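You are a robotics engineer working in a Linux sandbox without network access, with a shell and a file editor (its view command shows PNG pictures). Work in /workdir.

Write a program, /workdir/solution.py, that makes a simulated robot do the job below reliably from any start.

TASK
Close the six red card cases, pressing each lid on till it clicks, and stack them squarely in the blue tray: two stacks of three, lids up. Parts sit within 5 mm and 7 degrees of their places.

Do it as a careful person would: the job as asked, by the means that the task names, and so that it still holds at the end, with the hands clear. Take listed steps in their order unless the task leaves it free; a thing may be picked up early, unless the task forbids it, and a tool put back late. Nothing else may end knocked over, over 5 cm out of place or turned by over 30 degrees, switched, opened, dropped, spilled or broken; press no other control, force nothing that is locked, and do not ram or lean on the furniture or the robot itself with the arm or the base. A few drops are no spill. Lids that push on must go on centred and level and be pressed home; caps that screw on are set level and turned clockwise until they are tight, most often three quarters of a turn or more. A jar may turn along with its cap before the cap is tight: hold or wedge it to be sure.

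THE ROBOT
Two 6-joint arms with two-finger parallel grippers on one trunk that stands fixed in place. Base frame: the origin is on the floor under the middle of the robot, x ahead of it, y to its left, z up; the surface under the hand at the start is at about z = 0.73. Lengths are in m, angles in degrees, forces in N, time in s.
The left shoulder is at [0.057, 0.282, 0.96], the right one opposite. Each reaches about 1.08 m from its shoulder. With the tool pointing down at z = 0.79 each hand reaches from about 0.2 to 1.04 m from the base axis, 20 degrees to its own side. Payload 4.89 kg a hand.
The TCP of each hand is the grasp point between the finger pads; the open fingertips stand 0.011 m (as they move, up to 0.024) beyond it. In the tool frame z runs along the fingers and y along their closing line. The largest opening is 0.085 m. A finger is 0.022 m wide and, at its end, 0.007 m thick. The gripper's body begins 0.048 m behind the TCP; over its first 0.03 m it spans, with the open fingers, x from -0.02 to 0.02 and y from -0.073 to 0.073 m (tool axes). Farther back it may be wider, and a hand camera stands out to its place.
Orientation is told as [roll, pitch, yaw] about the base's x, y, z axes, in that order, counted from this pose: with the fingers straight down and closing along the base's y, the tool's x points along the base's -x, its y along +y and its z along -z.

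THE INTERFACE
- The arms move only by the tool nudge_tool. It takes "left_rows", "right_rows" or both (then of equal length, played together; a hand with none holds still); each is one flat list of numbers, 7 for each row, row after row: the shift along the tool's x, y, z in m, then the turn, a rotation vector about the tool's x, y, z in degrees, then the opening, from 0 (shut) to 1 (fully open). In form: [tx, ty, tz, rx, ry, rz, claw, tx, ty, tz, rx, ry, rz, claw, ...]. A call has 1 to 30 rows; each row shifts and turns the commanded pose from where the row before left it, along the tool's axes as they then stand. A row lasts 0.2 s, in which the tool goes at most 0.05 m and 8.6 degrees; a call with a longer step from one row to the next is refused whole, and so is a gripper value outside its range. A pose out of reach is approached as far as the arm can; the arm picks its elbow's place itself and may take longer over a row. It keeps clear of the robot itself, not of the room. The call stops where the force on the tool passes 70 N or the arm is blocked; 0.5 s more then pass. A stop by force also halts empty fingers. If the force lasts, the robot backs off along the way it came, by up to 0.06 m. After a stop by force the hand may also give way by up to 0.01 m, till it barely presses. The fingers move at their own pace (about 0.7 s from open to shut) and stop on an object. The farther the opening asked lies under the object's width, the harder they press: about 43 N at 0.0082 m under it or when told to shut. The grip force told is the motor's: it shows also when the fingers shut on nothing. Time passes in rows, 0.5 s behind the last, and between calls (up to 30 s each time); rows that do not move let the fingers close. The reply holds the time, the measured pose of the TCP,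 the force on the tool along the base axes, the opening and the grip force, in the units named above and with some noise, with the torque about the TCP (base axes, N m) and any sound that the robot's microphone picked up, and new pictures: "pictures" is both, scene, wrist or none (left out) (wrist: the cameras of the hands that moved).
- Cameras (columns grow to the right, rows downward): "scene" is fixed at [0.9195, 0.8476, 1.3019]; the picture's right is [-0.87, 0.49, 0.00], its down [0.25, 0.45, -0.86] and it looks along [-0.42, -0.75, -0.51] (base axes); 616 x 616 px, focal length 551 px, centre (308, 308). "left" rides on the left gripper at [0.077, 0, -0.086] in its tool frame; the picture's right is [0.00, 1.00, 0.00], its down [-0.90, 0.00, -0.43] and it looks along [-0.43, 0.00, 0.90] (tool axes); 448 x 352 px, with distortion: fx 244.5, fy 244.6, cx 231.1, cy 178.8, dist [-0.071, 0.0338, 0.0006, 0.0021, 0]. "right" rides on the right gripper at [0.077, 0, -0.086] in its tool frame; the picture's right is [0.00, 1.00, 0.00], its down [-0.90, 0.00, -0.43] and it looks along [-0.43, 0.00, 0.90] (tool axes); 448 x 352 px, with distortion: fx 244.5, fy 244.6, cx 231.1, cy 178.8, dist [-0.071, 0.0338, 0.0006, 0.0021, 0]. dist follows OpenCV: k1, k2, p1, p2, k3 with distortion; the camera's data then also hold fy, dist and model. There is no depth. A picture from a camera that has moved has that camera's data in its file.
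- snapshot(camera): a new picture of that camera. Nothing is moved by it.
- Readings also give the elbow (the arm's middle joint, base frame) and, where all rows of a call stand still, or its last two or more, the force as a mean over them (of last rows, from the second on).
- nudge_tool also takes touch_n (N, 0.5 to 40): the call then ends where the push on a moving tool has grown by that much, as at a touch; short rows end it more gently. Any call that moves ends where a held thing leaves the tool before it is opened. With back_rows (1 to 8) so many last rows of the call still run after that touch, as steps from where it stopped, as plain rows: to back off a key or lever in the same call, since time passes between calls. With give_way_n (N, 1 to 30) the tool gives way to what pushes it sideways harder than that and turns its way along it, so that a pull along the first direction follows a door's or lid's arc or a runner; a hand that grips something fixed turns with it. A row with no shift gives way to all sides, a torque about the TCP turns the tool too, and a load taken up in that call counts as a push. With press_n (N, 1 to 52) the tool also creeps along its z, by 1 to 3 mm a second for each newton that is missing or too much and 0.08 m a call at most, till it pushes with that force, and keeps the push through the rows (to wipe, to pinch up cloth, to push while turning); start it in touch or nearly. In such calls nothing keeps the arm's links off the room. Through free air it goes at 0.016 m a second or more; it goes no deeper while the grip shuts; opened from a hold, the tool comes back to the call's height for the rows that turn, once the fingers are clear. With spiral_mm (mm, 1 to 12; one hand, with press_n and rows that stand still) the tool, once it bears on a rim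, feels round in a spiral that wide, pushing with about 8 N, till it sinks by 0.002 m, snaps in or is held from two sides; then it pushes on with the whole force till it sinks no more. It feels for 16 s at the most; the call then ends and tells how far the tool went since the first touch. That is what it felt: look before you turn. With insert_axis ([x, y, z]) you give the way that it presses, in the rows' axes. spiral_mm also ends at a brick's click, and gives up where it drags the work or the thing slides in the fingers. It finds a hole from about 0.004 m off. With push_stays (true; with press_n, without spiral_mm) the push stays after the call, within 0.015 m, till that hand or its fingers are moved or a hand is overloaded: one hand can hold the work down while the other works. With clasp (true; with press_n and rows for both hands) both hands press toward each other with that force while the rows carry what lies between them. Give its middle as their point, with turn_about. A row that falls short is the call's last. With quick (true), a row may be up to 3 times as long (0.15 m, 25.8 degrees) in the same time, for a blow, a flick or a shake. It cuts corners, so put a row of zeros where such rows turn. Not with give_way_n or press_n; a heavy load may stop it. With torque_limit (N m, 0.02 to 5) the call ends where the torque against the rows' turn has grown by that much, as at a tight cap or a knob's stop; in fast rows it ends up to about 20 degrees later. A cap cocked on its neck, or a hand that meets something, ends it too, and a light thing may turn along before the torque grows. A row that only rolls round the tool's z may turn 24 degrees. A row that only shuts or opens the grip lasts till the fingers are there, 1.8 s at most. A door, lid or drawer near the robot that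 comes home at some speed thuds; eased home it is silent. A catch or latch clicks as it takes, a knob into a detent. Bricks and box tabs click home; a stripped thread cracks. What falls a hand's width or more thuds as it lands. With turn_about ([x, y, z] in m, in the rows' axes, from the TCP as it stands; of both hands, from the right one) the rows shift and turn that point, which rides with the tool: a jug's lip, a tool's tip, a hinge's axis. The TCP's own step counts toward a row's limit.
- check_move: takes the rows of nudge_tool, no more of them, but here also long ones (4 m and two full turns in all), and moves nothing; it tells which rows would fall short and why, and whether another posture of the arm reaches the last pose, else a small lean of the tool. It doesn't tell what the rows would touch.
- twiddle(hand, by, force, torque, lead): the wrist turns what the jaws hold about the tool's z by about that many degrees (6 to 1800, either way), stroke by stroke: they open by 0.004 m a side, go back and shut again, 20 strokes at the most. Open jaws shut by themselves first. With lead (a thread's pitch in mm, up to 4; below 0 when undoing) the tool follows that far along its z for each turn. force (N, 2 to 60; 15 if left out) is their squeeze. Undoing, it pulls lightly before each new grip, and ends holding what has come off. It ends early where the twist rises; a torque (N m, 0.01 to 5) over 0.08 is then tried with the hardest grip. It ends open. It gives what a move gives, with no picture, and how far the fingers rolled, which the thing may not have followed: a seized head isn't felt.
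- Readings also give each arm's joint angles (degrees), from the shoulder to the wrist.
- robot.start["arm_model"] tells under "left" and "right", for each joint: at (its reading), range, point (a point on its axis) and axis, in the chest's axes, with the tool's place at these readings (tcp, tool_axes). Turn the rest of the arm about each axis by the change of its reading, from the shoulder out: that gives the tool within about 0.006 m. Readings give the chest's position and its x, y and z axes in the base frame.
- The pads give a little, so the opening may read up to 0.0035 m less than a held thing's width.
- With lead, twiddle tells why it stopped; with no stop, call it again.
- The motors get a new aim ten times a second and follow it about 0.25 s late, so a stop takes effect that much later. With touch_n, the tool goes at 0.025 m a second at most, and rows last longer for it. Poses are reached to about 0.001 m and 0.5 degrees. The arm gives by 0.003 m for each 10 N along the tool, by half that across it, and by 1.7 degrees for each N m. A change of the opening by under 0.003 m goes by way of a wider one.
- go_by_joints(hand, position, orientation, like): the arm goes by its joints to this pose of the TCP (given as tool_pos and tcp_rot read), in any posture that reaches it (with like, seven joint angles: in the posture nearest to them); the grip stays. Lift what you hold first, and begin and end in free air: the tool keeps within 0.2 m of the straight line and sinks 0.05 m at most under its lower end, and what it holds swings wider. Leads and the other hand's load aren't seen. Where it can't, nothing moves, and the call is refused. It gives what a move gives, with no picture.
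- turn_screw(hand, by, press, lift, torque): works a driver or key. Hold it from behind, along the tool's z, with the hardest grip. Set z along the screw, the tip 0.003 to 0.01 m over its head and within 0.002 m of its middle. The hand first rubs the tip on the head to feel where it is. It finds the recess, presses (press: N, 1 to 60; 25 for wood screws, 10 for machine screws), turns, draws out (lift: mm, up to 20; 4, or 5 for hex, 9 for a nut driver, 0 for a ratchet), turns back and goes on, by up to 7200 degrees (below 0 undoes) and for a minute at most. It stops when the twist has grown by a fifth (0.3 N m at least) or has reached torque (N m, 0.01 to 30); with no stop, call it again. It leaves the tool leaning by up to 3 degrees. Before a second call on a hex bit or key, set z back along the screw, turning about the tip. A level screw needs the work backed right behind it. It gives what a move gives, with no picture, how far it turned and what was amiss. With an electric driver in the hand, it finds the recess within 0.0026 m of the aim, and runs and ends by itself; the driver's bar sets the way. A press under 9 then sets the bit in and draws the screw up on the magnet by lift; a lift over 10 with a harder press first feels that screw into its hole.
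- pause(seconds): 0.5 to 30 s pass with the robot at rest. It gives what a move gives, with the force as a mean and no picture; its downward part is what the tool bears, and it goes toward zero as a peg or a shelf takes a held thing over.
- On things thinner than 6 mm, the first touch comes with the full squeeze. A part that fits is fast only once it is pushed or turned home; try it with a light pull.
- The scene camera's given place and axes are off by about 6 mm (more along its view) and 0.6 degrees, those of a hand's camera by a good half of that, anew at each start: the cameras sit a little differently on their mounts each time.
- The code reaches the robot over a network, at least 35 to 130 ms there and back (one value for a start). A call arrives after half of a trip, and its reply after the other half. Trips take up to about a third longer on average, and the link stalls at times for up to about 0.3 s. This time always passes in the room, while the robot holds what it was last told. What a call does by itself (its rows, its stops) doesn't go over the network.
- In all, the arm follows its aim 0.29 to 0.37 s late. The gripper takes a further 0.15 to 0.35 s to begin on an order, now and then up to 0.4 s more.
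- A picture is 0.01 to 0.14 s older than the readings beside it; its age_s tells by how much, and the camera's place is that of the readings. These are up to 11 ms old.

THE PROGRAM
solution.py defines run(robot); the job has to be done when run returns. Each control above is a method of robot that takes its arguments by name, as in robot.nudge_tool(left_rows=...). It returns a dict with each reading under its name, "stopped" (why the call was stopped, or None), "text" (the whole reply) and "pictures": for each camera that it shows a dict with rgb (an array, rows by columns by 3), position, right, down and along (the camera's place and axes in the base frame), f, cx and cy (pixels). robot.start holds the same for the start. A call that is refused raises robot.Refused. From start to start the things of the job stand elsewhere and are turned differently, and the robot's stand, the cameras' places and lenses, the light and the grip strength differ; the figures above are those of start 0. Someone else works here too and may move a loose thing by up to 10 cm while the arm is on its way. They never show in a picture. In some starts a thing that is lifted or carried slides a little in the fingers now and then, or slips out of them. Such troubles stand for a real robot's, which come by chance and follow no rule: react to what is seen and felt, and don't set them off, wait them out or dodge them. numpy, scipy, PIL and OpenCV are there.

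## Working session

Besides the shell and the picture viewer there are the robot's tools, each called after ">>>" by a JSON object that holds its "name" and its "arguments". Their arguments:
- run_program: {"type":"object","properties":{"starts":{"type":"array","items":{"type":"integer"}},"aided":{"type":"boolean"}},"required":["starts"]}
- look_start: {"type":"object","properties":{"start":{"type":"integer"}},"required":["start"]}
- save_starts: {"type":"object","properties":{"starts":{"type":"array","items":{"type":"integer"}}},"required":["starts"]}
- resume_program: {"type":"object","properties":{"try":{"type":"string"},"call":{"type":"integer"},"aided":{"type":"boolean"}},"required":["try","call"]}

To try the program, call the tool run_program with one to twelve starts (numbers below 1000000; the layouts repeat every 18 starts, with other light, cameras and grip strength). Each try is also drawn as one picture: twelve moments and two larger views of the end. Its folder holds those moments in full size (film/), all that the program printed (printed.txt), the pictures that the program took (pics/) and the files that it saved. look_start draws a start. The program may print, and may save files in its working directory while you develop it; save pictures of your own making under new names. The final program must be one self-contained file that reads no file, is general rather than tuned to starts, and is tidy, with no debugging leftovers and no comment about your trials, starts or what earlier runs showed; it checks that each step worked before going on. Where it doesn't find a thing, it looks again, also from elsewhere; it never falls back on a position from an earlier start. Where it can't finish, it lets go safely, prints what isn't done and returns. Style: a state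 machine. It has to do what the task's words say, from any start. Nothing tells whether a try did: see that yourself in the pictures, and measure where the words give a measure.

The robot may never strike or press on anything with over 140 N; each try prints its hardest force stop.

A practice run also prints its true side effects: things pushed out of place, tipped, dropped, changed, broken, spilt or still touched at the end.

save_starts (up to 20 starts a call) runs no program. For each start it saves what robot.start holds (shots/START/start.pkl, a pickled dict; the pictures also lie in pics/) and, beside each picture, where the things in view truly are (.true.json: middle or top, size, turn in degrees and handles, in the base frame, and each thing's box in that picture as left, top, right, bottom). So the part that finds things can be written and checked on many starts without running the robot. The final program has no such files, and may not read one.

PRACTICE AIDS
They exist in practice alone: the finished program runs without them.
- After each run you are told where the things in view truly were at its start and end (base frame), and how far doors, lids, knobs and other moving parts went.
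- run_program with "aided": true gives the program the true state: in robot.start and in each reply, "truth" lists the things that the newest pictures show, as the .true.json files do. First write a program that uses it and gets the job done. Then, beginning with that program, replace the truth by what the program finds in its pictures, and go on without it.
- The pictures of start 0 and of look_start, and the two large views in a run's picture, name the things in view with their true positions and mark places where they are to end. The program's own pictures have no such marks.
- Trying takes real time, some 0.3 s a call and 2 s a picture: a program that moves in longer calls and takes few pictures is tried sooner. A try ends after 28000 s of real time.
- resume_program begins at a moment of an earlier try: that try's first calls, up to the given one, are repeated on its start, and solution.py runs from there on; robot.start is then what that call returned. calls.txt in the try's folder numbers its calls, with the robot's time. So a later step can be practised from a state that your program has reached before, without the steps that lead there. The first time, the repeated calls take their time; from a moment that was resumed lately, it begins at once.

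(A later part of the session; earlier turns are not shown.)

View /workdir/w.png

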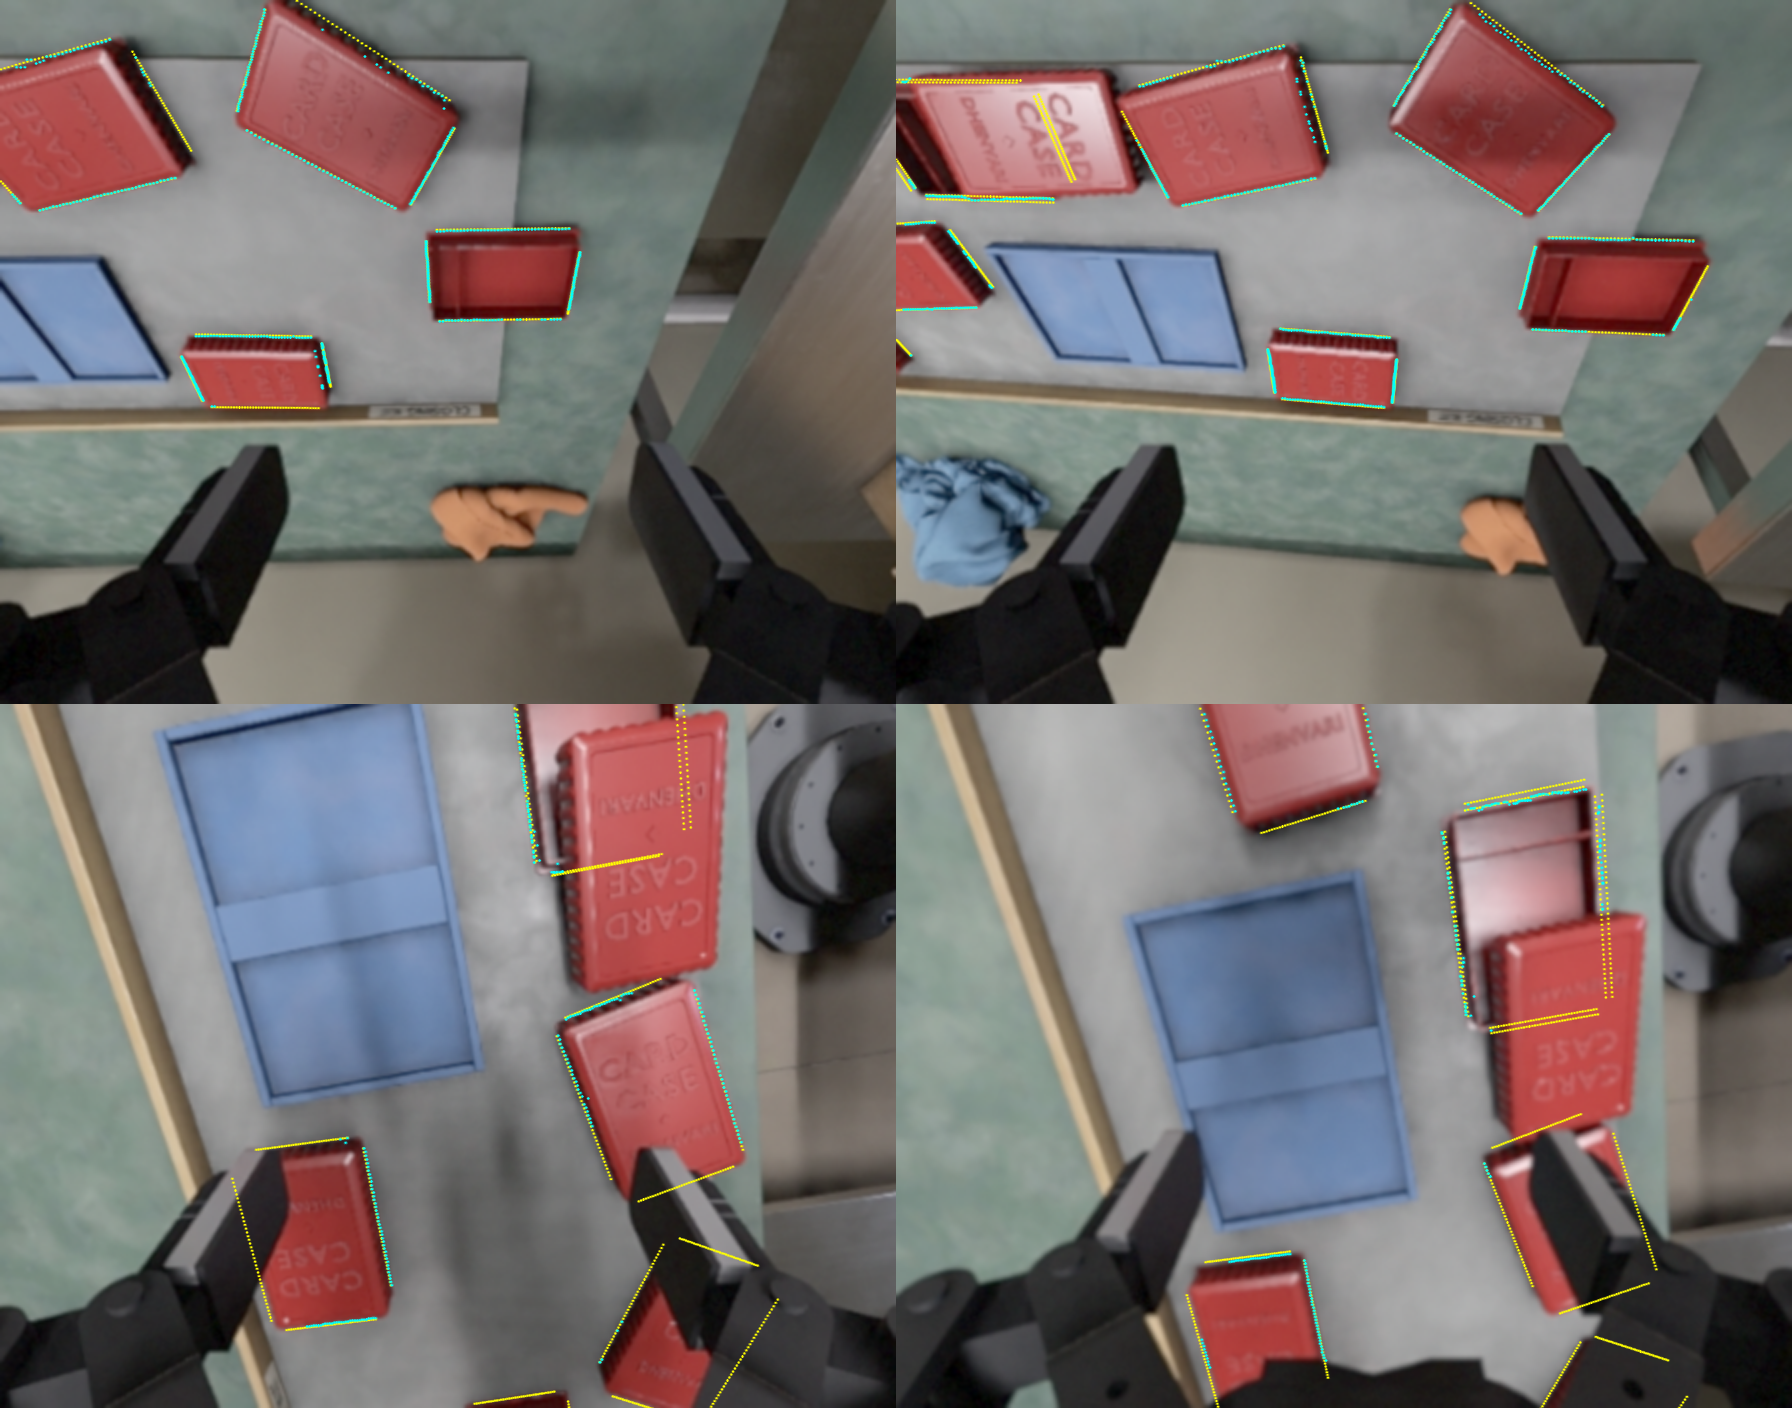

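```bash
cd /workdir; wc -l src/*.py; cat src/a_head.py src/b_geom.py src/c_arm.py src/d_things.py
```

```text
   16 src/a_head.py
   70 src/b_geom.py
  181 src/c_arm.py
  186 src/d_things.py
  401 src/e_vision.py
  334 src/f_plan.py
  564 src/g_job.py
 1752 total
"""Closes six card cases and stacks them in the tray, two stacks of three.

The job is a state machine (see Job).  Lengths are in m, angles in degrees.  A pose is a
4 x 4 matrix in the base frame.
"""
import copy
import itertools
import math
from collections import Counter
from dataclasses import dataclass, replace
from enum import Enum, auto

import cv2
import numpy as np
from scipy.optimize import linear_sum_assignment, linprog
from scipy.spatial.transform import Rotation
# ---------------------------------------------------------------------------- geometry

DOWN = np.diag([-1.0, 1.0, -1.0, 1.0])      # a tool that points straight down, yaw 0


def shift(x=0.0, y=0.0, z=0.0):
    pose = np.eye(4)
    pose[:3, 3] = x, y, z
    return pose


def turn(axis, degrees):
    i, j = {"x": (1, 2), "y": (2, 0), "z": (0, 1)}[axis]
    c, s = math.cos(math.radians(degrees)), math.sin(math.radians(degrees))
    pose = np.eye(4)
    pose[i, i], pose[i, j], pose[j, i], pose[j, j] = c, -s, s, c
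    return pose


def spin(vector):
    """The turn by a rotation vector given in radians."""
    pose = np.eye(4)
    pose[:3, :3] = cv2.Rodrigues(np.asarray(vector, float))[0]
    return pose


def inverse(pose):
    result = np.eye(4)
    result[:3, :3] = pose[:3, :3].T
    result[:3, 3] = -pose[:3, :3].T @ pose[:3, 3]
    return result


def apply(pose, points):
    return np.asarray(points, float) @ pose[:3, :3].T + pose[:3, 3]


def rotvec(pose):
    return Rotation.from_matrix(pose[:3, :3]).as_rotvec()


def raised(pose, height):
    return shift(z=height) @ pose


def flat_pose(x, y, z, yaw):
    return shift(x, y, z) @ turn("z", yaw)


def yaw_of(pose):
    return math.degrees(math.atan2(pose[1, 0], pose[0, 0]))


def tilt_of(pose):
    return math.degrees(math.acos(min(1.0, abs(pose[2, 2]))))


def wrap(angle, period=360.0):
    return (angle + period / 2) % period - period / 2


def apart(a, b):
    """The level distance between two poses."""
    return math.hypot(a[0, 3] - b[0, 3], a[1, 3] - b[1, 3])


def cross(a, b):
    return np.array([a[1] * b[2] - a[2] * b[1], a[2] * b[0] - a[0] * b[2], a[0] * b[1] - a[1] * b[0]])


# -------------------------------------------------------------------------------- arms

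ROW_SHIFT, ROW_TURN = 0.045, 8.3    # the longest row that is sent
MAX_OPENING = 0.085
MIN_ELBOW = 8.0                     # a straighter arm is out of reach
MIN_WRIST = 9.0                     # nearer to its stretched pose the wrist would whirl
LOWEST_WRIST = 0.85                 # any lower, the forearm would come near the table


class Arm:
    """One arm: its kinematics, the pose it was last sent to and its camera's true mount."""

    def __init__(self, name, start):
        model = start["arm_model"][name]
        point, axis = np.array(model["point"]), np.array(model["axis"])

        def in_plane(link):
            return np.linalg.norm(link - axis[1] * (link @ axis[1]))

        self.name = name
        self.side = 1 if name == "left" else -1
        self.root = point[0] + start["chest position"]
        self.upper, self.fore = in_plane(point[3] - point[1]), in_plane(point[4] - point[3])
        self.offset = abs((point[5] - point[0]) @ axis[1])
        self.wrist = abs((point[6] - point[5]) @ axis[5])
        self.hand = abs((np.array(model["tcp"]) - point[5]) @ axis[6])
        self.low, self.high = (np.delete(model["range"], 2, axis=0) + [1.5, -1.5]).T
        self.low[2] = MIN_ELBOW
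        self.low[4], self.high[4] = MIN_WRIST, 180.0 - MIN_WRIST
        self.mount = np.eye(4)
        self.claw = 1.0
        self.read(start)
        self.aim = self.pose

    def read(self, reply):
        roll, pitch, yaw = reply[self.name + "_tcp_rot"]
        self.pose = (shift(*reply[self.name + "_tool_pos"])
                     @ turn("z", yaw) @ turn("y", pitch) @ turn("x", roll) @ DOWN)
        self.force = np.array(reply[self.name + "_force"])
        self.torque = np.array(reply[self.name + "_wrist_torque"])
        self.opening = reply[self.name + "_opening"]

    def joints(self, pose, margin=0.0):
        """The joint angles for a tool pose with the elbow up, or None if one is within margin of its end."""
        tool_x, tool_z = pose[:3, 0], pose[:3, 2]
        centre = pose[:3, 3] - self.hand * tool_z - self.root
        radius = math.hypot(centre[0], centre[1])
        if radius < 2 * self.offset:
            return None
        heading = math.atan2(centre[1], centre[0]) + self.side * math.asin(self.offset / radius)
        ahead = np.array([math.cos(heading), math.sin(heading), 0.0])
        normal = np.array([-ahead[1], ahead[0], 0.0])
        link = cross(tool_z, normal)
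        link /= max(math.sqrt(link @ link), 1e-9)
        end = centre - self.wrist * link
        out, up = end @ ahead, end[2]
        bend = (out ** 2 + up ** 2 - self.upper ** 2 - self.fore ** 2) / (2 * self.upper * self.fore)
        if abs(bend) > 1 or self.root[2] + min(up, centre[2]) < LOWEST_WRIST:
            return None
        elbow = math.acos(bend)
        shoulder = (math.atan2(out, up)
                    - math.atan2(self.fore * math.sin(elbow), self.upper + self.fore * bend))
        angles = np.degrees([
            -self.side * heading, shoulder, elbow,
            shoulder + elbow - math.atan2(-link[2], link @ ahead),
            math.acos(np.clip(-self.side * tool_z @ normal, -1, 1)),
            -self.side * math.atan2(cross(tool_x, link) @ tool_z, -link @ tool_x)])
        return angles if np.all((angles >= self.low + margin) & (angles <= self.high - margin)) else None

    def reaches(self, pose, margin, elbow):
        """Whether the arm gets to the pose with its elbow bent by at least this much."""
        angles = self.joints(pose, margin)
        return angles is not None and angles[2] > elbow

    def forward(self, angles):
        base, shoulder, elbow, pitch, swing, roll = angles
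        return (shift(*self.root) @ turn("z", -self.side * base) @ shift(y=-self.side * self.offset)
                @ turn("y", shoulder) @ shift(z=self.upper) @ turn("y", elbow) @ shift(z=self.fore)
                @ turn("y", -pitch) @ shift(x=self.wrist) @ turn("x", self.side * (swing - 90))
                @ DOWN @ turn("z", -self.side * roll) @ shift(z=self.hand))

    def follows(self, poses):
        """Whether the arm gets through these poses without a jump of a joint."""
        before = None
        for pose in poses:
            angles = self.joints(pose)
            if angles is None or (before is not None and np.abs(angles - before).max() > 45):
                return False
            before = angles
        return True

    def line(self, start, goal, step=ROW_SHIFT):
        """Poses, a row apart, from start to goal: straight if the arm can, else by its joints."""
        change = goal @ inverse(start)
        way = goal[:3, 3] - start[:3, 3]
        twist = math.degrees(math.atan2(change[1, 0] - change[0, 1], change[0, 0] + change[1, 1]))
        lean = rotvec(turn("z", -twist) @ change)
        for yaw in (twist, twist - math.copysign(360, twist)):
            angle = math.hypot(yaw, math.degrees(np.linalg.norm(lean)))
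            count = max(1, math.ceil(np.linalg.norm(way) / step), math.ceil(angle / ROW_TURN))
            poses = []
            for share in np.arange(1, count + 1) / count:
                pose = turn("z", yaw * share) @ spin(lean * share) @ start
                pose[:3, 3] = start[:3, 3] + way * share
                poses.append(pose)
            if count == 1 or self.follows(poses) or (start is self.aim and self.joints(start) is None):
                return poses
        return self.arc(start, goal)

    def arc(self, start, goal):
        first, last = self.joints(start), self.joints(goal)
        if first is None or last is None:
            return None
        count = math.ceil(np.abs(last - first).sum() / ROW_TURN
                          + np.linalg.norm(goal[:3, 3] - start[:3, 3]) / ROW_SHIFT)
        poses = [self.forward(first + (last - first) * i / count) for i in range(1, count)] + [goal]
        lowest = min(start[2, 3], goal[2, 3])
        return [raised(pose, max(0.0, lowest - pose[2, 3])) for pose in poses]

    def route(self, *stops, step=ROW_SHIFT):
        """The poses from the present aim through the stops, or None if there is no way."""
        poses = []
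        for start, goal in zip((self.aim,) + stops, stops):
            leg = self.line(start, goal, step)
            if leg is None:
                return None
            poses += leg
        return poses


class Robot:
    """Sends paths to the arms and keeps their readings."""

    def __init__(self, link):
        self.link = link
        self.arms = [Arm(name, link.start) for name in ("left", "right")]
        self.reply = link.start
        self.clicks = 0

    def other(self, arm):
        return self.arms[arm is self.arms[0]]

    def play(self, paths, rest=1, **options):
        """Plays {arm: poses} together, then some still rows.  True if nothing stopped it."""
        count = max(len(poses) for poses in paths.values()) + rest
        paths = {arm: poses + poses[-1:] * (count - len(poses)) for arm, poses in paths.items()}
        for first in range(0, count, 30):
            rows = {}
            for arm, poses in paths.items():
                numbers = rows[arm.name + "_rows"] = []
                for pose in poses[first:first + 30]:
                    step = inverse(arm.aim) @ pose
                    numbers += [*step[:3, 3], *np.degrees(rotvec(step)), arm.claw]
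                    arm.aim = pose
            rows = {key: [round(float(v), 7) for v in numbers] for key, numbers in rows.items()}
            self.reply = self.link.nudge_tool(**rows, **options)
            self.clicks += sum(line.startswith("heard") and "snap" in line
                               for line in self.reply["text"].splitlines())
            for arm in self.arms:
                arm.read(self.reply)
            for arm in paths:
                self.track(arm)
            if self.reply["stopped"]:
                return False
        return True

    def track(self, arm):
        """Draws the remembered aim toward the measured pose, so that errors do not add up."""
        error = inverse(arm.aim) @ arm.pose
        if self.reply["stopped"]:
            arm.aim = arm.pose
        elif np.linalg.norm(arm.force) < 2.5:
            gain = 1.0 if np.linalg.norm(error[:3, 3]) > 0.003 else 0.75
            arm.aim = arm.aim @ shift(*error[:3, 3] * gain) @ spin(rotvec(error) * gain ** 2)

    def touched(self):
        return "as much as was asked" in (self.reply["stopped"] or "")

    def lost(self, arm):
        stopped = self.reply["stopped"] or ""
        return f"{arm.name} hand" in stopped and "left the tool" in stopped

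# ------------------------------------------------------------------------------ things

TABLE_Z, BOARD_Z = 0.730, 0.742
BOARD_HALF = np.array([0.44, 0.17])
POCKETS = (-0.058, 0.058)           # along the tray
POCKET_FLOOR = 0.0057
HALF = np.array([0.0625, 0.040])    # half the length and width of a base, a lid or a case
HEIGHT, CASE_HEIGHT = 0.022, 0.025
LID_ON = CASE_HEIGHT - HEIGHT       # a closed lid's underside above its base's
DIVIDER = 0.0375                    # from a base's middle to the wall across it
CASES, STACK_HEIGHT = 6, 3
SLACK = 0.0034                      # how far from its place a part may be seen


@dataclass(frozen=True, eq=False)
class Kind:
    """A sort of thing.  Its outline is a pile of rectangles, each given as (inset, height).

    A pile that begins above 0 tells that the thing's foot does not show."""
    name: str
    colour: str
    half: np.ndarray
    profile: tuple

    @property
    def height(self):
        return self.profile[-1][1]


BASE = Kind("base", "red", HALF, ((0.0, 0.0), (0.0, 0.002), (0.0032, HEIGHT)))
LID = Kind("lid", "red", HALF, ((0.0003, 0.0), (0.0003, 0.0185), (0.0036, HEIGHT)))
UPTURNED = Kind("upturned lid", "red", HALF, ((0.0036, 0.0), (0.0005, 0.0035), (0.0006, HEIGHT)))
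CASE = Kind("case", "red", HALF, ((0.0, 0.0), (0.0003, 0.0215), (0.0036, CASE_HEIGHT)))
STACKED = Kind("stacked case", "red", HALF, CASE.profile[1:])
TRAY = Kind("tray", "blue", np.array([0.106, 0.0705]), ((0.0003, 0.0), (0.0003, 0.014)))
RAIL = Kind("rail", "wood", np.array([BOARD_HALF[0], 0.004]), ((0.0, 0.02), (0.0, 0.024)))
BOARD = Kind("board", "grey", BOARD_HALF, ((0.0, 0.0), (0.0, BOARD_Z - TABLE_Z)))


def lattice(xs, ys, zs):
    return np.array(list(itertools.product(xs, ys, zs)))


@dataclass(eq=False)
class Thing:
    """The pose is that of the middle of the underside, with x along the length and z up."""
    kind: Kind
    pose: np.ndarray

    def corners(self):
        x, y = self.kind.half
        return apply(self.pose, lattice((-x, x), (-y, y), (0, self.kind.height)))

    def face(self):
        """Points all over the thing's top."""
        x, y = self.kind.half - 0.004
        return apply(self.pose, lattice(np.linspace(-x, x, 13), np.linspace(-y, y, 9), [self.kind.height]))

    def top_at(self, points):
        """The height of the thing's top at each point's place, and the table's beside it."""
        local, up = apply(inverse(self.pose), points), self.pose[2, :3]
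        rise = (self.kind.height - local[:, 2]) / up[2]
        over = np.all(np.abs(local[:, :2] + rise[:, None] * up[:2]) < self.kind.half, axis=1)
        return np.where(over, points[:, 2] + rise, TABLE_Z)

    def overlaps(self, other):
        return np.any(self.top_at(other.face()) > TABLE_Z)

    def lies_on(self, other):
        face = other.face()
        return np.any(self.top_at(face) > face[:, 2] + 0.001) and self.pose[2, 3] > other.pose[2, 3]

    def sits_at(self, pose, slack=SLACK):
        return (apart(self.pose, pose) < slack and abs(self.pose[2, 3] - pose[2, 3]) < 0.005
                and abs(wrap(yaw_of(self.pose) - yaw_of(pose), 180)) < 3.5 and tilt_of(self.pose) < 2.5)

    @property
    def lies_flat(self):
        return tilt_of(self.pose) < 0.5 and abs(self.pose[2, 3] - BOARD_Z) < 0.002


class World:
    """Where everything is believed to be."""

    def __init__(self, tray, rail):
        if apply(inverse(rail.pose), tray.pose[:3, 3])[1] > 0:
            rail.pose = rail.pose @ turn("z", 180)      # its y points away from the board
        self.tray, self.rail = tray, rail
        self.parts = []         # those that are loose
        self.stacks = ([], [])
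        self.fallen = []        # parts that slipped out of a hand, as they were last held
        self.closed = 0

    @property
    def board(self):
        return self.rail.pose @ shift(y=RAIL.half[1] - BOARD_HALF[1])

    @property
    def stacked(self):
        return self.stacks[0] + self.stacks[1]

    def of(self, *kinds):
        return [part for part in self.parts if part.kind in kinds]

    def place(self, pocket, level):
        """Where the case at this level of this pocket's stack belongs: square with the pocket and the case below."""
        place = self.tray.pose @ flat_pose(POCKETS[pocket], 0, POCKET_FLOOR + level * CASE_HEIGHT, 90)
        if level:
            place[:2, 3] = (place[:2, 3] + self.stacks[pocket][level - 1].pose[:2, 3]) / 2
        return place

    def sort_stacks(self):
        """Counts just those cases as stacked that sit at their places."""
        for pocket, stack in enumerate(self.stacks):
            if stack and not stack[-1].sits_at(self.place(pocket, len(stack) - 1)):
                self.parts.append(Thing(CASE, stack.pop().pose))
            for case in sorted(self.of(CASE), key=lambda case: case.pose[2, 3]):
                if len(stack) < STACK_HEIGHT and case.sits_at(self.place(pocket, len(stack))):
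                    self.parts.remove(case)
                    stack.append(Thing(STACKED, case.pose))

    def follow(self, moved, before):
        """Moves the tray and the stacks along with the one of them that was seen to have moved."""
        change = moved.pose @ inverse(before)
        for thing in (self.tray, *self.stacked):
            if thing is not moved:
                thing.pose = change @ thing.pose

    def base_under(self, lid):
        """The base that a lid has sunk onto without a click, if any."""
        return next((base for base in self.of(BASE) if lid.sits_at(raised(base.pose, LID_ON + 0.002))), None)

    def centre_bases(self):
        """A base that a lid lies on low and level is inside that lid, wherever it was last seen."""
        for base, lid in itertools.product(self.of(BASE), self.of(LID)):
            if (apart(base.pose, lid.pose) < 0.03 and tilt_of(lid.pose) < 3
                    and lid.pose[2, 3] < base.pose[2, 3] + 0.011):
                base.pose = flat_pose(*lid.pose[:2, 3], base.pose[2, 3], yaw_of(lid.pose))
                lid.pose = raised(base.pose, LID_ON + 0.002)

    def join(self, lid, base):
        self.parts.remove(lid)
        base.kind = CASE
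        self.closed += 1

    def covered(self, thing, but=None):
        return any(part.lies_on(thing) for part in self.parts if part not in (thing, but))

    def overhang(self, points):
        """How far each point is outside the board."""
        return np.max(np.abs(apply(inverse(self.board), points)[..., :2]) - BOARD_HALF, axis=-1)

    @property
    def furniture(self):
        return [Thing(BOARD, raised(self.board, -BOARD.height)), self.rail, self.tray, *self.stacked]

    def rest(self, part, under=(), lean=(0, 0)):
        """The pose in which a part comes to rest where it is, its weight at lean from its middle."""
        flat = flat_pose(*part.pose[:2, 3], 0, yaw_of(part.pose))
        foot = lattice(np.linspace(-HALF[0], HALF[0], 41), np.linspace(-HALF[1], HALF[1], 27), [1.0])
        if part.kind is LID:
            foot = foot[np.any(np.abs(foot[:, :2]) > HALF - 0.001, axis=1)]     # it stands on its rim
        heights = np.max([thing.top_at(apply(flat, foot)) for thing in (*self.furniture, *under)], axis=0)
        along, across, height = linprog([*lean, 1], A_ub=-foot, b_ub=-heights, bounds=(None, None)).x
        return flat @ shift(z=height) @ spin(np.arctan([across, -along, 0]))

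    def blocked(self, points, margin, but=None):
        """For each point, whether it is in or under something."""
        result = points[..., 2] < TABLE_Z + margin
        for thing in (*self.furniture, *self.parts):
            if thing is not but:
                local = apply(inverse(thing.pose), points)
                result |= ((np.abs(local[..., 0]) < thing.kind.half[0] + margin)
                           & (np.abs(local[..., 1]) < thing.kind.half[1] + margin)
                           & (local[..., 2] < thing.kind.height + margin))
        return result

    def free_spots(self, but=None):
        """Poses on the board where a part would lie with room for the fingers beside it."""
        board = self.board
        spots = np.array([board @ flat_pose(*spot[:2], 0, spot[2]) for spot in lattice(
            np.arange(-0.38, 0.39, 0.02), np.arange(-0.12, 0.111, 0.0115 * 2), (0, 45, 90, 135))])
        room = lattice(np.linspace(-0.072, 0.072, 9), np.linspace(-0.05, 0.05, 7), [0.01])
        points = np.einsum("sij,pj->spi", spots[:, :3, :3], room) + spots[:, None, :3, 3]
        return spots[~self.blocked(points, 0.002, but).any(axis=1) & (self.overhang(points).max(axis=1) < 0.012)]
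```

```bash
cd /workdir; cat src/e_vision.py
```

```text
# ------------------------------------------------------------------------------ vision

# Where the open fingers and the gripper's body may be in a hand camera's picture.
GRIPPER = np.array([(0, 352), (0, 290), (70, 258), (110, 206), (168, 206), (168, 268), (140, 334),
                    (325, 334), (300, 268), (300, 206), (356, 206), (400, 262), (448, 280), (448, 352)])
GRIPPER_BODY = 330                  # the first row of the picture in which it may be
SIDES = tuple(itertools.product((0, 1), (-1, 1)))      # of a rectangle: the axis it crosses, and where
SIDE_POINTS = 40
PADS = shift(z=0.014)               # the point of a held part about which it swings
DARK = 24                           # no colour can be told in a pixel darker than this
GOOD_MATCH = 0.55


def balanced(rgb):
    """The picture without its colour cast, judged by what is nearly grey in it."""
    pixels = rgb[::4, ::4].reshape(-1, 3)
    red, green, blue = pixels.T
    grey = pixels[(np.abs(1.955 * green - red - blue) < 0.09 * green) & (np.abs(red - blue) < 0.38 * green)
                  & (green > 60) & (pixels.max(axis=1) < 235)]
    if len(grey) < 100:
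        return rgb
    return np.float32(rgb / np.median(grey / grey.mean(axis=1, keepdims=True), axis=0))


class Picture:
    """A hand camera's picture, rid of its distortion and split into the colours that matter."""

    def __init__(self, shot, arm):
        self.arm = arm
        self.lens = np.array([[shot["f"], 0, shot["cx"] - 0.5],
                              [0, shot.get("fy", shot["f"]), shot["cy"] - 0.5], [0, 0, 1]])
        u, _, v = np.linalg.svd(np.column_stack([shot["right"], shot["down"], shot["along"]]))
        self.given = shift(*shot["position"])
        self.given[:3, :3] = u @ v
        rgb = cv2.undistort(np.asarray(shot["rgb"], np.float32), self.lens, np.asarray(shot.get("dist", [0.0] * 5)))
        self.clear = np.zeros(rgb.shape[:2], np.float32)
        self.clear[3:-3, 3:-3] = 1
        cv2.fillPoly(self.clear, [GRIPPER], 0)
        self.rgb = balanced(cv2.GaussianBlur(rgb, (0, 0), 0.6))
        self.glare = np.float32(rgb[..., 0] > 245)
        red, green, blue = cv2.split(self.rgb)
        redness = red - green - 2.5 * np.maximum(green - blue - 2, 0)
        self.mask = {"red": np.float32(redness > 8 + 0.02 * red),
                     "blue": np.float32((blue - red > 6 + 0.14 * blue) & (blue > green)),
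                     "wood": np.float32((red - blue > 6 + 0.14 * red) & (red > green)
                                        & (green - blue > 0.4 * (red - blue)))}

    @property
    def pose(self):
        return self.given @ self.arm.mount

    def project(self, points):
        local = apply(inverse(self.pose), points) @ self.lens.T
        return local[..., :2] / np.maximum(local[..., 2:], 1e-3)

    @staticmethod
    def sample(layer, pixels):
        flat = np.float32(pixels).reshape(-1, pixels.shape[-2], 2)
        values = cv2.remap(layer, flat, None, cv2.INTER_LINEAR)
        return values.reshape(pixels.shape[:-1] + layer.shape[2:])

    def without(self, things, margin=2):
        """The picture with what these things cover, and margin pixels more, marked as saying nothing."""
        covered = np.zeros(self.clear.shape, np.uint8)
        for thing in things:
            if apply(inverse(self.pose), thing.corners())[:, 2].min() > 0.01:
                cv2.fillConvexPoly(covered, cv2.convexHull(np.int32(self.project(thing.corners()))), 1)
        picture = copy.copy(self)
        picture.clear = self.clear * (1 - (cv2.dilate if margin > 0 else cv2.erode)(covered, None, iterations=abs(margin)))
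        return picture

    def outline(self, thing):
        """Points on the thing's silhouette, in its own frame, the way it runs there, and their sides."""
        eye = apply(inverse(thing.pose), self.pose[:3, 3])
        inset, height = np.array(thing.kind.profile).T
        points, runs, sides = [], [], []
        for index, (axis, sign) in enumerate(SIDES):
            out = thing.kind.half[axis] - inset
            if height[0] > 0 and sign * eye[axis] > out[0]:
                continue
            edge = np.argmax((out - sign * eye[axis]) / np.maximum(eye[2] - height, 1e-3))
            reach = max(thing.kind.half[1 - axis] - 0.009, 0.001)
            side = np.zeros((SIDE_POINTS, 3))
            side[:, axis], side[:, 2] = sign * out[edge], height[edge]
            side[:, 1 - axis] = np.linspace(-reach, reach, SIDE_POINTS)
            points.append(side)
            runs.append(np.tile(np.eye(3)[1 - axis] * sign * (1 - 2 * axis), (SIDE_POINTS, 1)))
            sides += [index] * SIDE_POINTS
        return np.vstack(points), np.vstack(runs), np.array(sides)

    def edges(self, thing, reach):
        """Looks for the thing's silhouette within reach of where its pose puts it."""
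        points, runs, sides = self.outline(thing)
        pixels = self.project(apply(thing.pose, points))
        along = self.project(apply(thing.pose, points + 0.001 * runs)) - pixels
        normals = along[:, ::-1] * [-1, 1] / np.maximum(np.linalg.norm(along, axis=1), 1e-9)[:, None]
        scale = self.lens[0, 0] / np.linalg.norm(thing.pose[:3, 3] - self.pose[:3, 3])
        count = int(2 * max(2.5, reach * scale))

        def across(layer, steps):
            return self.sample(layer, pixels[:, None] + steps[..., None] * normals[:, None])

        # The nearest border of the thing's colour ...
        steps = np.arange(-count - 2, count + 6) / 2
        inside = across(self.mask[thing.kind.colour], steps[None]) > 0.5
        border = inside[:, :-7] & inside[:, 2:-5] & ~inside[:, 3:-4] & ~inside[:, 7:]
        nearness = border / (1 + np.abs(steps[2:-5] - 0.5))
        bordered = border.any(axis=1)
        # ... and the steepest change of colour beside it.
        steps = steps[2 + nearness.argmax(axis=1), None] + np.arange(-7, 6) / 2
        colours = across(self.rgb, steps)
        colours = 3 * colours - 2 * colours.mean(axis=2, keepdims=True)
        contrast = np.linalg.norm(colours - colours[:, -1:], axis=2)
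        drop = contrast[:, :-2] - contrast[:, 2:]
        before, middle, after = drop[:, :-2], drop[:, 1:-1], drop[:, 2:]
        peaks = middle * ((middle >= before) & (middle >= after)) * np.exp(-(np.arange(-4, 5) / 3.5) ** 2)
        best = np.arange(len(points)), peaks.argmax(axis=1)
        bend = np.minimum((before - 2 * middle + after)[best], -1e-6)
        offset = steps[:, 2:-2][best] + (before - after)[best] / bend / 4
        # A bright fringe beyond the border is a gleaming edge, whose place cannot be told.
        light = across(self.rgb[..., 0], offset[:, None] + [-1.5, 0.75, 1.5, 2.25, 3, 4.5, 6])
        around = np.maximum(light[:, 0], light[:, 4:].min(axis=1))
        gleam = bordered & (light[:, 1:4].max(axis=1) > 1.08 * around + 4) & (thing.kind.colour == "red")
        shaded = ~bordered & (across(self.rgb, np.array([[-2.5]])).max(axis=(1, 2)) < DARK)
        visible = (across(self.clear, steps[:, [0, -1]]).min(axis=1) > 0.9) & ~shaded
        found = bordered & (peaks[best] > 2) & visible & ~gleam
        places = np.sum(pixels * normals, axis=1) + offset
        return Edges(self, thing, points[found], normals[found], places[found], sides[found],
                     np.bincount(sides[visible], minlength=len(SIDES)),
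                     np.bincount(sides[visible & gleam], minlength=len(SIDES)), scale)


@dataclass
class Edges:
    """Silhouette points found in one picture: each fixes one pixel coordinate along its normal."""
    picture: Picture
    thing: Thing
    points: np.ndarray
    normals: np.ndarray
    places: np.ndarray
    sides: np.ndarray
    visible: np.ndarray     # for each side, how many points were in view
    gleaming: np.ndarray    # and how many of these were passed over
    scale: float            # pixels per m

    def misfit(self):
        """The misses in pixels, and how they change with the thing's pose and the camera's mount."""
        relative = inverse(self.picture.pose) @ self.thing.pose
        local = apply(relative, self.points)
        pixels = self.picture.project(apply(self.thing.pose, self.points))
        across = self.normals * np.diag(self.picture.lens)[:2] / local[:, 2:]
        slope = np.column_stack([across, -np.sum(across * local[:, :2], axis=1) / local[:, 2]])
        own = slope @ relative[:3, :3]
        return (np.sum(pixels * self.normals, axis=1) - self.places,
                np.hstack([own, np.cross(self.points, own)]), -np.hstack([slope, np.cross(local, slope)]))


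def spread(level, vertical, tilt, yaw):
    """How far a pose may be off, as the six standard deviations of its shift and turn."""
    return np.array([level, level, vertical, *np.radians([tilt, tilt, yaw])])


def on_the_level(level, yaw):
    """The spread of a thing that keeps its height and tilt."""
    return spread(level, 0.0001, 0.02, yaw)


def difference(pose, prior):
    error = inverse(prior) @ pose
    return np.concatenate([error[:3, 3], rotvec(error)])


def changed(pose, step):
    return pose @ shift(*step[:3]) @ spin(step[3:])


def corrected(pose, seen, doubt):
    """The pose moved to the one seen: by half of a change within its doubt, and not where that is 0."""
    change = difference(seen, pose)
    return changed(pose, (change - np.clip(change / 2, -doubt, doubt)) * (doubt > 0))


def fit(things, pictures, spreads, reaches, arms=()):
    """Moves the things (and the arms' camera mounts) till their silhouettes match the pictures."""
    if not things:
        return
    priors = [thing.pose for thing in things] + [np.eye(4)] * len(arms)
    weights = np.concatenate(list(spreads) + [spread(0.003, 0.004, 0.4, 0.4)] * len(arms)) ** -2.0
    slot = {owner: np.arange(6) + 6 * i for i, owner in enumerate([*things, *arms])}
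    for reach in reaches:
        found = [picture.edges(thing, reach) for thing in things for picture in pictures]
        found = [edges for edges in found if len(edges.points) >= 8]
        for softness in (reach * 500 + 0.5, reach * 200 + 0.5, 0.7):
            poses = [thing.pose for thing in things] + [arm.mount for arm in arms]
            matrix = np.diag(weights)
            vector = weights * np.concatenate([difference(*pair) for pair in zip(poses, priors)])
            for edges in found:
                miss, slopes, by_mount = edges.misfit()
                index = slot[edges.thing]
                if edges.picture.arm in arms:
                    slopes, index = np.hstack([slopes, by_mount]), np.concatenate([index, slot[edges.picture.arm]])
                weighted = slopes.T / (1 + (miss / softness) ** 2) / 2.0 ** 2
                matrix[np.ix_(index, index)] += weighted @ slopes
                vector[index] += weighted @ miss
            steps = -np.linalg.solve(matrix, vector)
            for thing in things:
                thing.pose = changed(thing.pose, steps[slot[thing]])
            for arm in arms:
                arm.mount = changed(arm.mount, steps[slot[arm]])


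def tally(thing, pictures, slack):
    """For each side of the thing, the silhouette points that match and those that are in view."""
    hits, visible = np.zeros((2, len(SIDES)))
    for picture in pictures:
        edges = picture.edges(thing, max(slack, 0.003))
        near = np.abs(edges.misfit()[0]) < max(1.3, slack * edges.scale)
        hits += np.bincount(edges.sides[near], minlength=len(SIDES)) + edges.gleaming
        visible += edges.visible
    return hits, visible


def match(thing, pictures, slack=0.001):
    """The share of the thing's visible silhouette that the pictures bear out."""
    hits, visible = tally(thing, pictures, slack)
    return hits.sum() / max(SIDE_POINTS, visible.sum())


def support(thing, pictures):
    """How many more points of the thing's silhouette the pictures bear out than they speak against."""
    hits, visible = tally(thing, pictures, 0.001)
    return 2 * hits.sum() - visible.sum()


def belied(thing, pictures):
    """Whether the thing's ends, or its sides, are in view but not where its pose puts them."""
    hits, visible = (counts.reshape(2, 2).sum(axis=1) + 12 for counts in tally(thing, pictures, 0.005))
    return np.any(hits < 0.55 * visible)


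def lay(part, pictures, world):
    """Fits a loose part as it rests on the furniture.  Near an edge it may lie flat or be tipped over it."""
    options = []
    for lean in ((0, 0), (-0.007, 0), (0.007, 0), (0, -0.007), (0, 0.007)):
        start = world.rest(part, lean=lean)
        if not any(np.allclose(start, other, atol=0.01) for other, _ in options):
            option = Thing(part.kind, start)
            for reach in (0.008, 0.005, 0.003):
                fit([option], pictures, [on_the_level(0.008, 6)], [reach])
                option.pose = world.rest(option, lean=lean)
            options.append((start, option))
    best = max((option for _, option in options), key=lambda option: match(option, pictures) + 0.05 * option.lies_flat)
    part.pose, score = best.pose, match(best, pictures)
    if score < 0.75:
        fit([best], pictures, [spread(0.01, 0.006, 5, 6)], (0.008, 0.005, 0.003))
        if match(best, pictures) > score + 0.15:
            part.pose = best.pose


def openness(part, pictures):
    """How much darker the part's inner walls look than its floor: about 0 for one with a top."""
    shades, weights = [0.0], [1e-6]
    for picture, (axis, sign) in itertools.product(pictures, SIDES):
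        eye = apply(inverse(part.pose), picture.pose[:3, 3])
        wall = sign * (HALF[axis] - 0.004)
        slope = sign * (wall - eye[axis]) / (eye[2] - HEIGHT)
        if not 0.1 < slope < 1.3:
            continue
        points = np.zeros((2, 12, 3))
        points[..., 1 - axis] = np.linspace(-0.023, 0.023, 12)
        points[..., axis] = [[wall], [wall - sign * 0.0055]]
        points[..., 2] = [[0.012], [0.002]]
        pixels = picture.project(apply(part.pose, points))
        visible = picture.sample(picture.clear, pixels).min(axis=0) > 0.9
        light = np.log(picture.sample(picture.rgb, pixels).mean(axis=2) + 3)
        if visible.sum() > 5:
            shades.append(np.median((light[1] - light[0])[visible]))
            weights.append(min(slope, 0.6) ** 2 / (eye @ eye))
    return np.average(shades, weights=weights)


def division(part, pictures, place):
    """How sharp a line a wall across an open part would draw on its floor at this place."""
    lines, weights = [0.0], [1e-6]
    for picture in pictures:
        eye = apply(inverse(part.pose), picture.pose[:3, 3])
        pixel = np.linalg.norm(eye) / picture.lens[0, 0]
        inner = HALF - 0.0065 - 2 * pixel
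        near, far, top = (rim + (rim - eye[:2]) * HEIGHT / (eye[2] - HEIGHT) for rim in (-inner, inner, place))
        low, high = np.maximum(-inner, near), np.minimum(inner, far)    # the floor that is in view
        margin = 0.003 + 3 * pixel
        xs = np.arange(max(low[0], min(place, top[0]) - margin), min(high[0], max(place, top[0]) + margin), pixel / 2)
        if high[1] - low[1] < 0.02 or len(xs) < 9 or not any(xs[4] < x < xs[-4] for x in (place, top[0])):
            continue
        floor = lattice(xs, np.linspace(low[1], high[1], 15), [0.001]).reshape(-1, 15, 3)
        pixels = picture.project(apply(part.pose, floor))
        visible = picture.sample(picture.clear, pixels).min(axis=0) > 0.9
        if visible.sum() > 7:
            light = np.log(picture.sample(picture.rgb, pixels).mean(axis=2) + 8)[:, visible]
            lines.append(np.abs(np.median(light[:-8] - 2 * light[4:-4] + light[8:], axis=1)).max())
            weights.append(pixel ** -2)
    return np.average(lines, weights=weights)


def classify(part, pictures):
    """A base has a wall across it; an upturned lid is open but has none."""
    if openness(part, pictures) < 0.36:
        return LID
    return BASE if max(division(part, pictures, place) for place in (-DIVIDER, DIVIDER)) > 0.16 else UPTURNED


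def find_rectangles(pictures, kind, centre, limit, least, level=BOARD_Z):
    """Lays the pictures on a level and picks out up to limit rectangles of this kind's colour."""
    cell = 0.004
    xs, ys = (np.arange(-0.6, 0.6, cell) + middle for middle in centre)
    grid = np.dstack([*np.meshgrid(xs, ys), np.full((len(ys), len(xs)), level + kind.height * 0.6)])
    colour, seen = np.zeros(grid.shape[:2]), np.zeros(grid.shape[:2])
    for picture in pictures:
        pixels = picture.project(grid)
        sight = grid - picture.pose[:3, 3]
        weight = picture.sample(picture.clear, pixels) * (sight[..., 2] ** 2 / np.sum(sight ** 2, axis=2)) ** 2
        mask = filled(picture.mask[kind.colour])
        hidden = np.maximum(picture.glare, picture.mask["red"]) * (1 - mask)
        weight *= 1 - picture.sample(hidden, pixels)
        colour += weight * picture.sample(mask, pixels)
        seen += weight
    evidence = np.float32(np.clip((3 * colour - 1.3 * seen) / (seen + 0.02), -1, 1))
    cells = int(np.linalg.norm(kind.half + 0.012) / cell)
    dx, dy = np.meshgrid(*[np.arange(-cells, cells + 1) * cell] * 2)
    yaws = np.arange(0, 180, 0.32 / kind.half[0])
    scores = np.zeros((len(yaws), *evidence.shape), np.float32)
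    for score, yaw in zip(scores, np.radians(yaws)):
        beyond = np.maximum(np.abs(dx * np.cos(yaw) + dy * np.sin(yaw)) - kind.half[0],
                            np.abs(dy * np.cos(yaw) - dx * np.sin(yaw)) - kind.half[1])
        inside, ring = beyond < 0, (beyond > 0.003) & (beyond < 0.012)
        stencil = np.float32(0.7 * inside / inside.sum() - 0.3 * ring / ring.sum())
        score[:] = cv2.filter2D(evidence, -1, stencil, borderType=cv2.BORDER_CONSTANT)
    things = []
    while len(things) < limit and scores.max() > least:
        which, row, column = np.unravel_index(scores.argmax(), scores.shape)
        things.append(Thing(kind, flat_pose(xs[column], ys[row], level, yaws[which])))
        local = np.abs(apply(inverse(things[-1].pose), grid)[..., :2])
        scores[:, np.all(local < kind.half + 0.6 * kind.half[1], axis=2)] = -1
    return things


def find_one(pictures, kind, centre):
    """The tray or the rail, or None if the pictures do not show it."""
    candidates = find_rectangles(pictures, kind, centre, 3, 0.3)
    for thing in candidates:
        fit([thing], pictures, [on_the_level(0.02, 6)], (0.015, 0.008, 0.005))
    return next((thing for thing in candidates if match(thing, pictures, 0.004) > 0.4), None)


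def find_topmost(pictures, world, clear, hidden):
    """The part that best explains the red that the others leave over.  It may lie on any of them."""
    pictures = [picture.without(clear) for picture in pictures]
    remains = [picture.without(hidden) for picture in pictures]
    pictures = [picture.without(hidden, margin=-5) for picture in pictures]
    starts = [raised(part.pose, height) for part in hidden for height in (0.005, 0.013, part.kind.height)]
    for level in {BOARD_Z, *(round(part.pose[2, 3] + part.kind.height, 2) for part in hidden + world.stacked)}:
        for found in find_rectangles(remains, LID, world.board[:2, 3], 2, 0.25, level):
            starts += [found.pose, world.rest(found, clear + hidden)]
    options = [Thing(LID, start) for start in starts]
    for option in options:
        fit([option], pictures, [spread(0.01, 0.008, 8, 8)], (0.015, 0.01, 0.006, 0.003))
    best = max(options, key=lambda option: support(option, pictures), default=None)
    if best is None or match(best, pictures) < 0.35:
        return None
    best.kind = classify(best, pictures)
    return best


def is_red(part, pictures):
    """Whether the part, or something that lies on it, may still be where it was."""
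    red = seen = 1e-6
    for picture in pictures:
        pixels = picture.project(part.face()[None])
        weights = picture.sample(picture.clear, pixels)
        red += np.sum(weights * picture.sample(np.maximum(filled(picture.mask["red"]), picture.glare), pixels))
        seen += np.sum(weights)
    return red > 0.8 * seen


def find_in_hand(part, picture, others):
    """A held part as the hand's camera sees it, or None.  It may have slid or swung between the pads."""
    picture = picture.without(others)
    cv2.fillPoly(picture.clear, [GRIPPER], 1)
    picture.clear[GRIPPER_BODY:] = 0
    options = [Thing(part.kind, part.pose @ PADS @ turn("y", swing) @ inverse(PADS)) for swing in (0, -10, 10)]
    for option in options:
        fit([option], [picture], [np.array([0.006, 0.001, 0.005, 0.003, 0.1, 0.004])], (0.012, 0.006, 0.003, 0.002))
    best = max(options, key=lambda option: support(option, [picture]) + 8 * (option is options[0]))
    return best if match(best, [picture]) > 0.4 else None


def filled(mask):
    """The mask with the holes that glare leaves in it closed."""
    contours, _ = cv2.findContours(np.uint8(mask), cv2.RETR_EXTERNAL, cv2.CHAIN_APPROX_SIMPLE)
    return cv2.drawContours(mask.copy(), contours, -1, 1, cv2.FILLED)
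```

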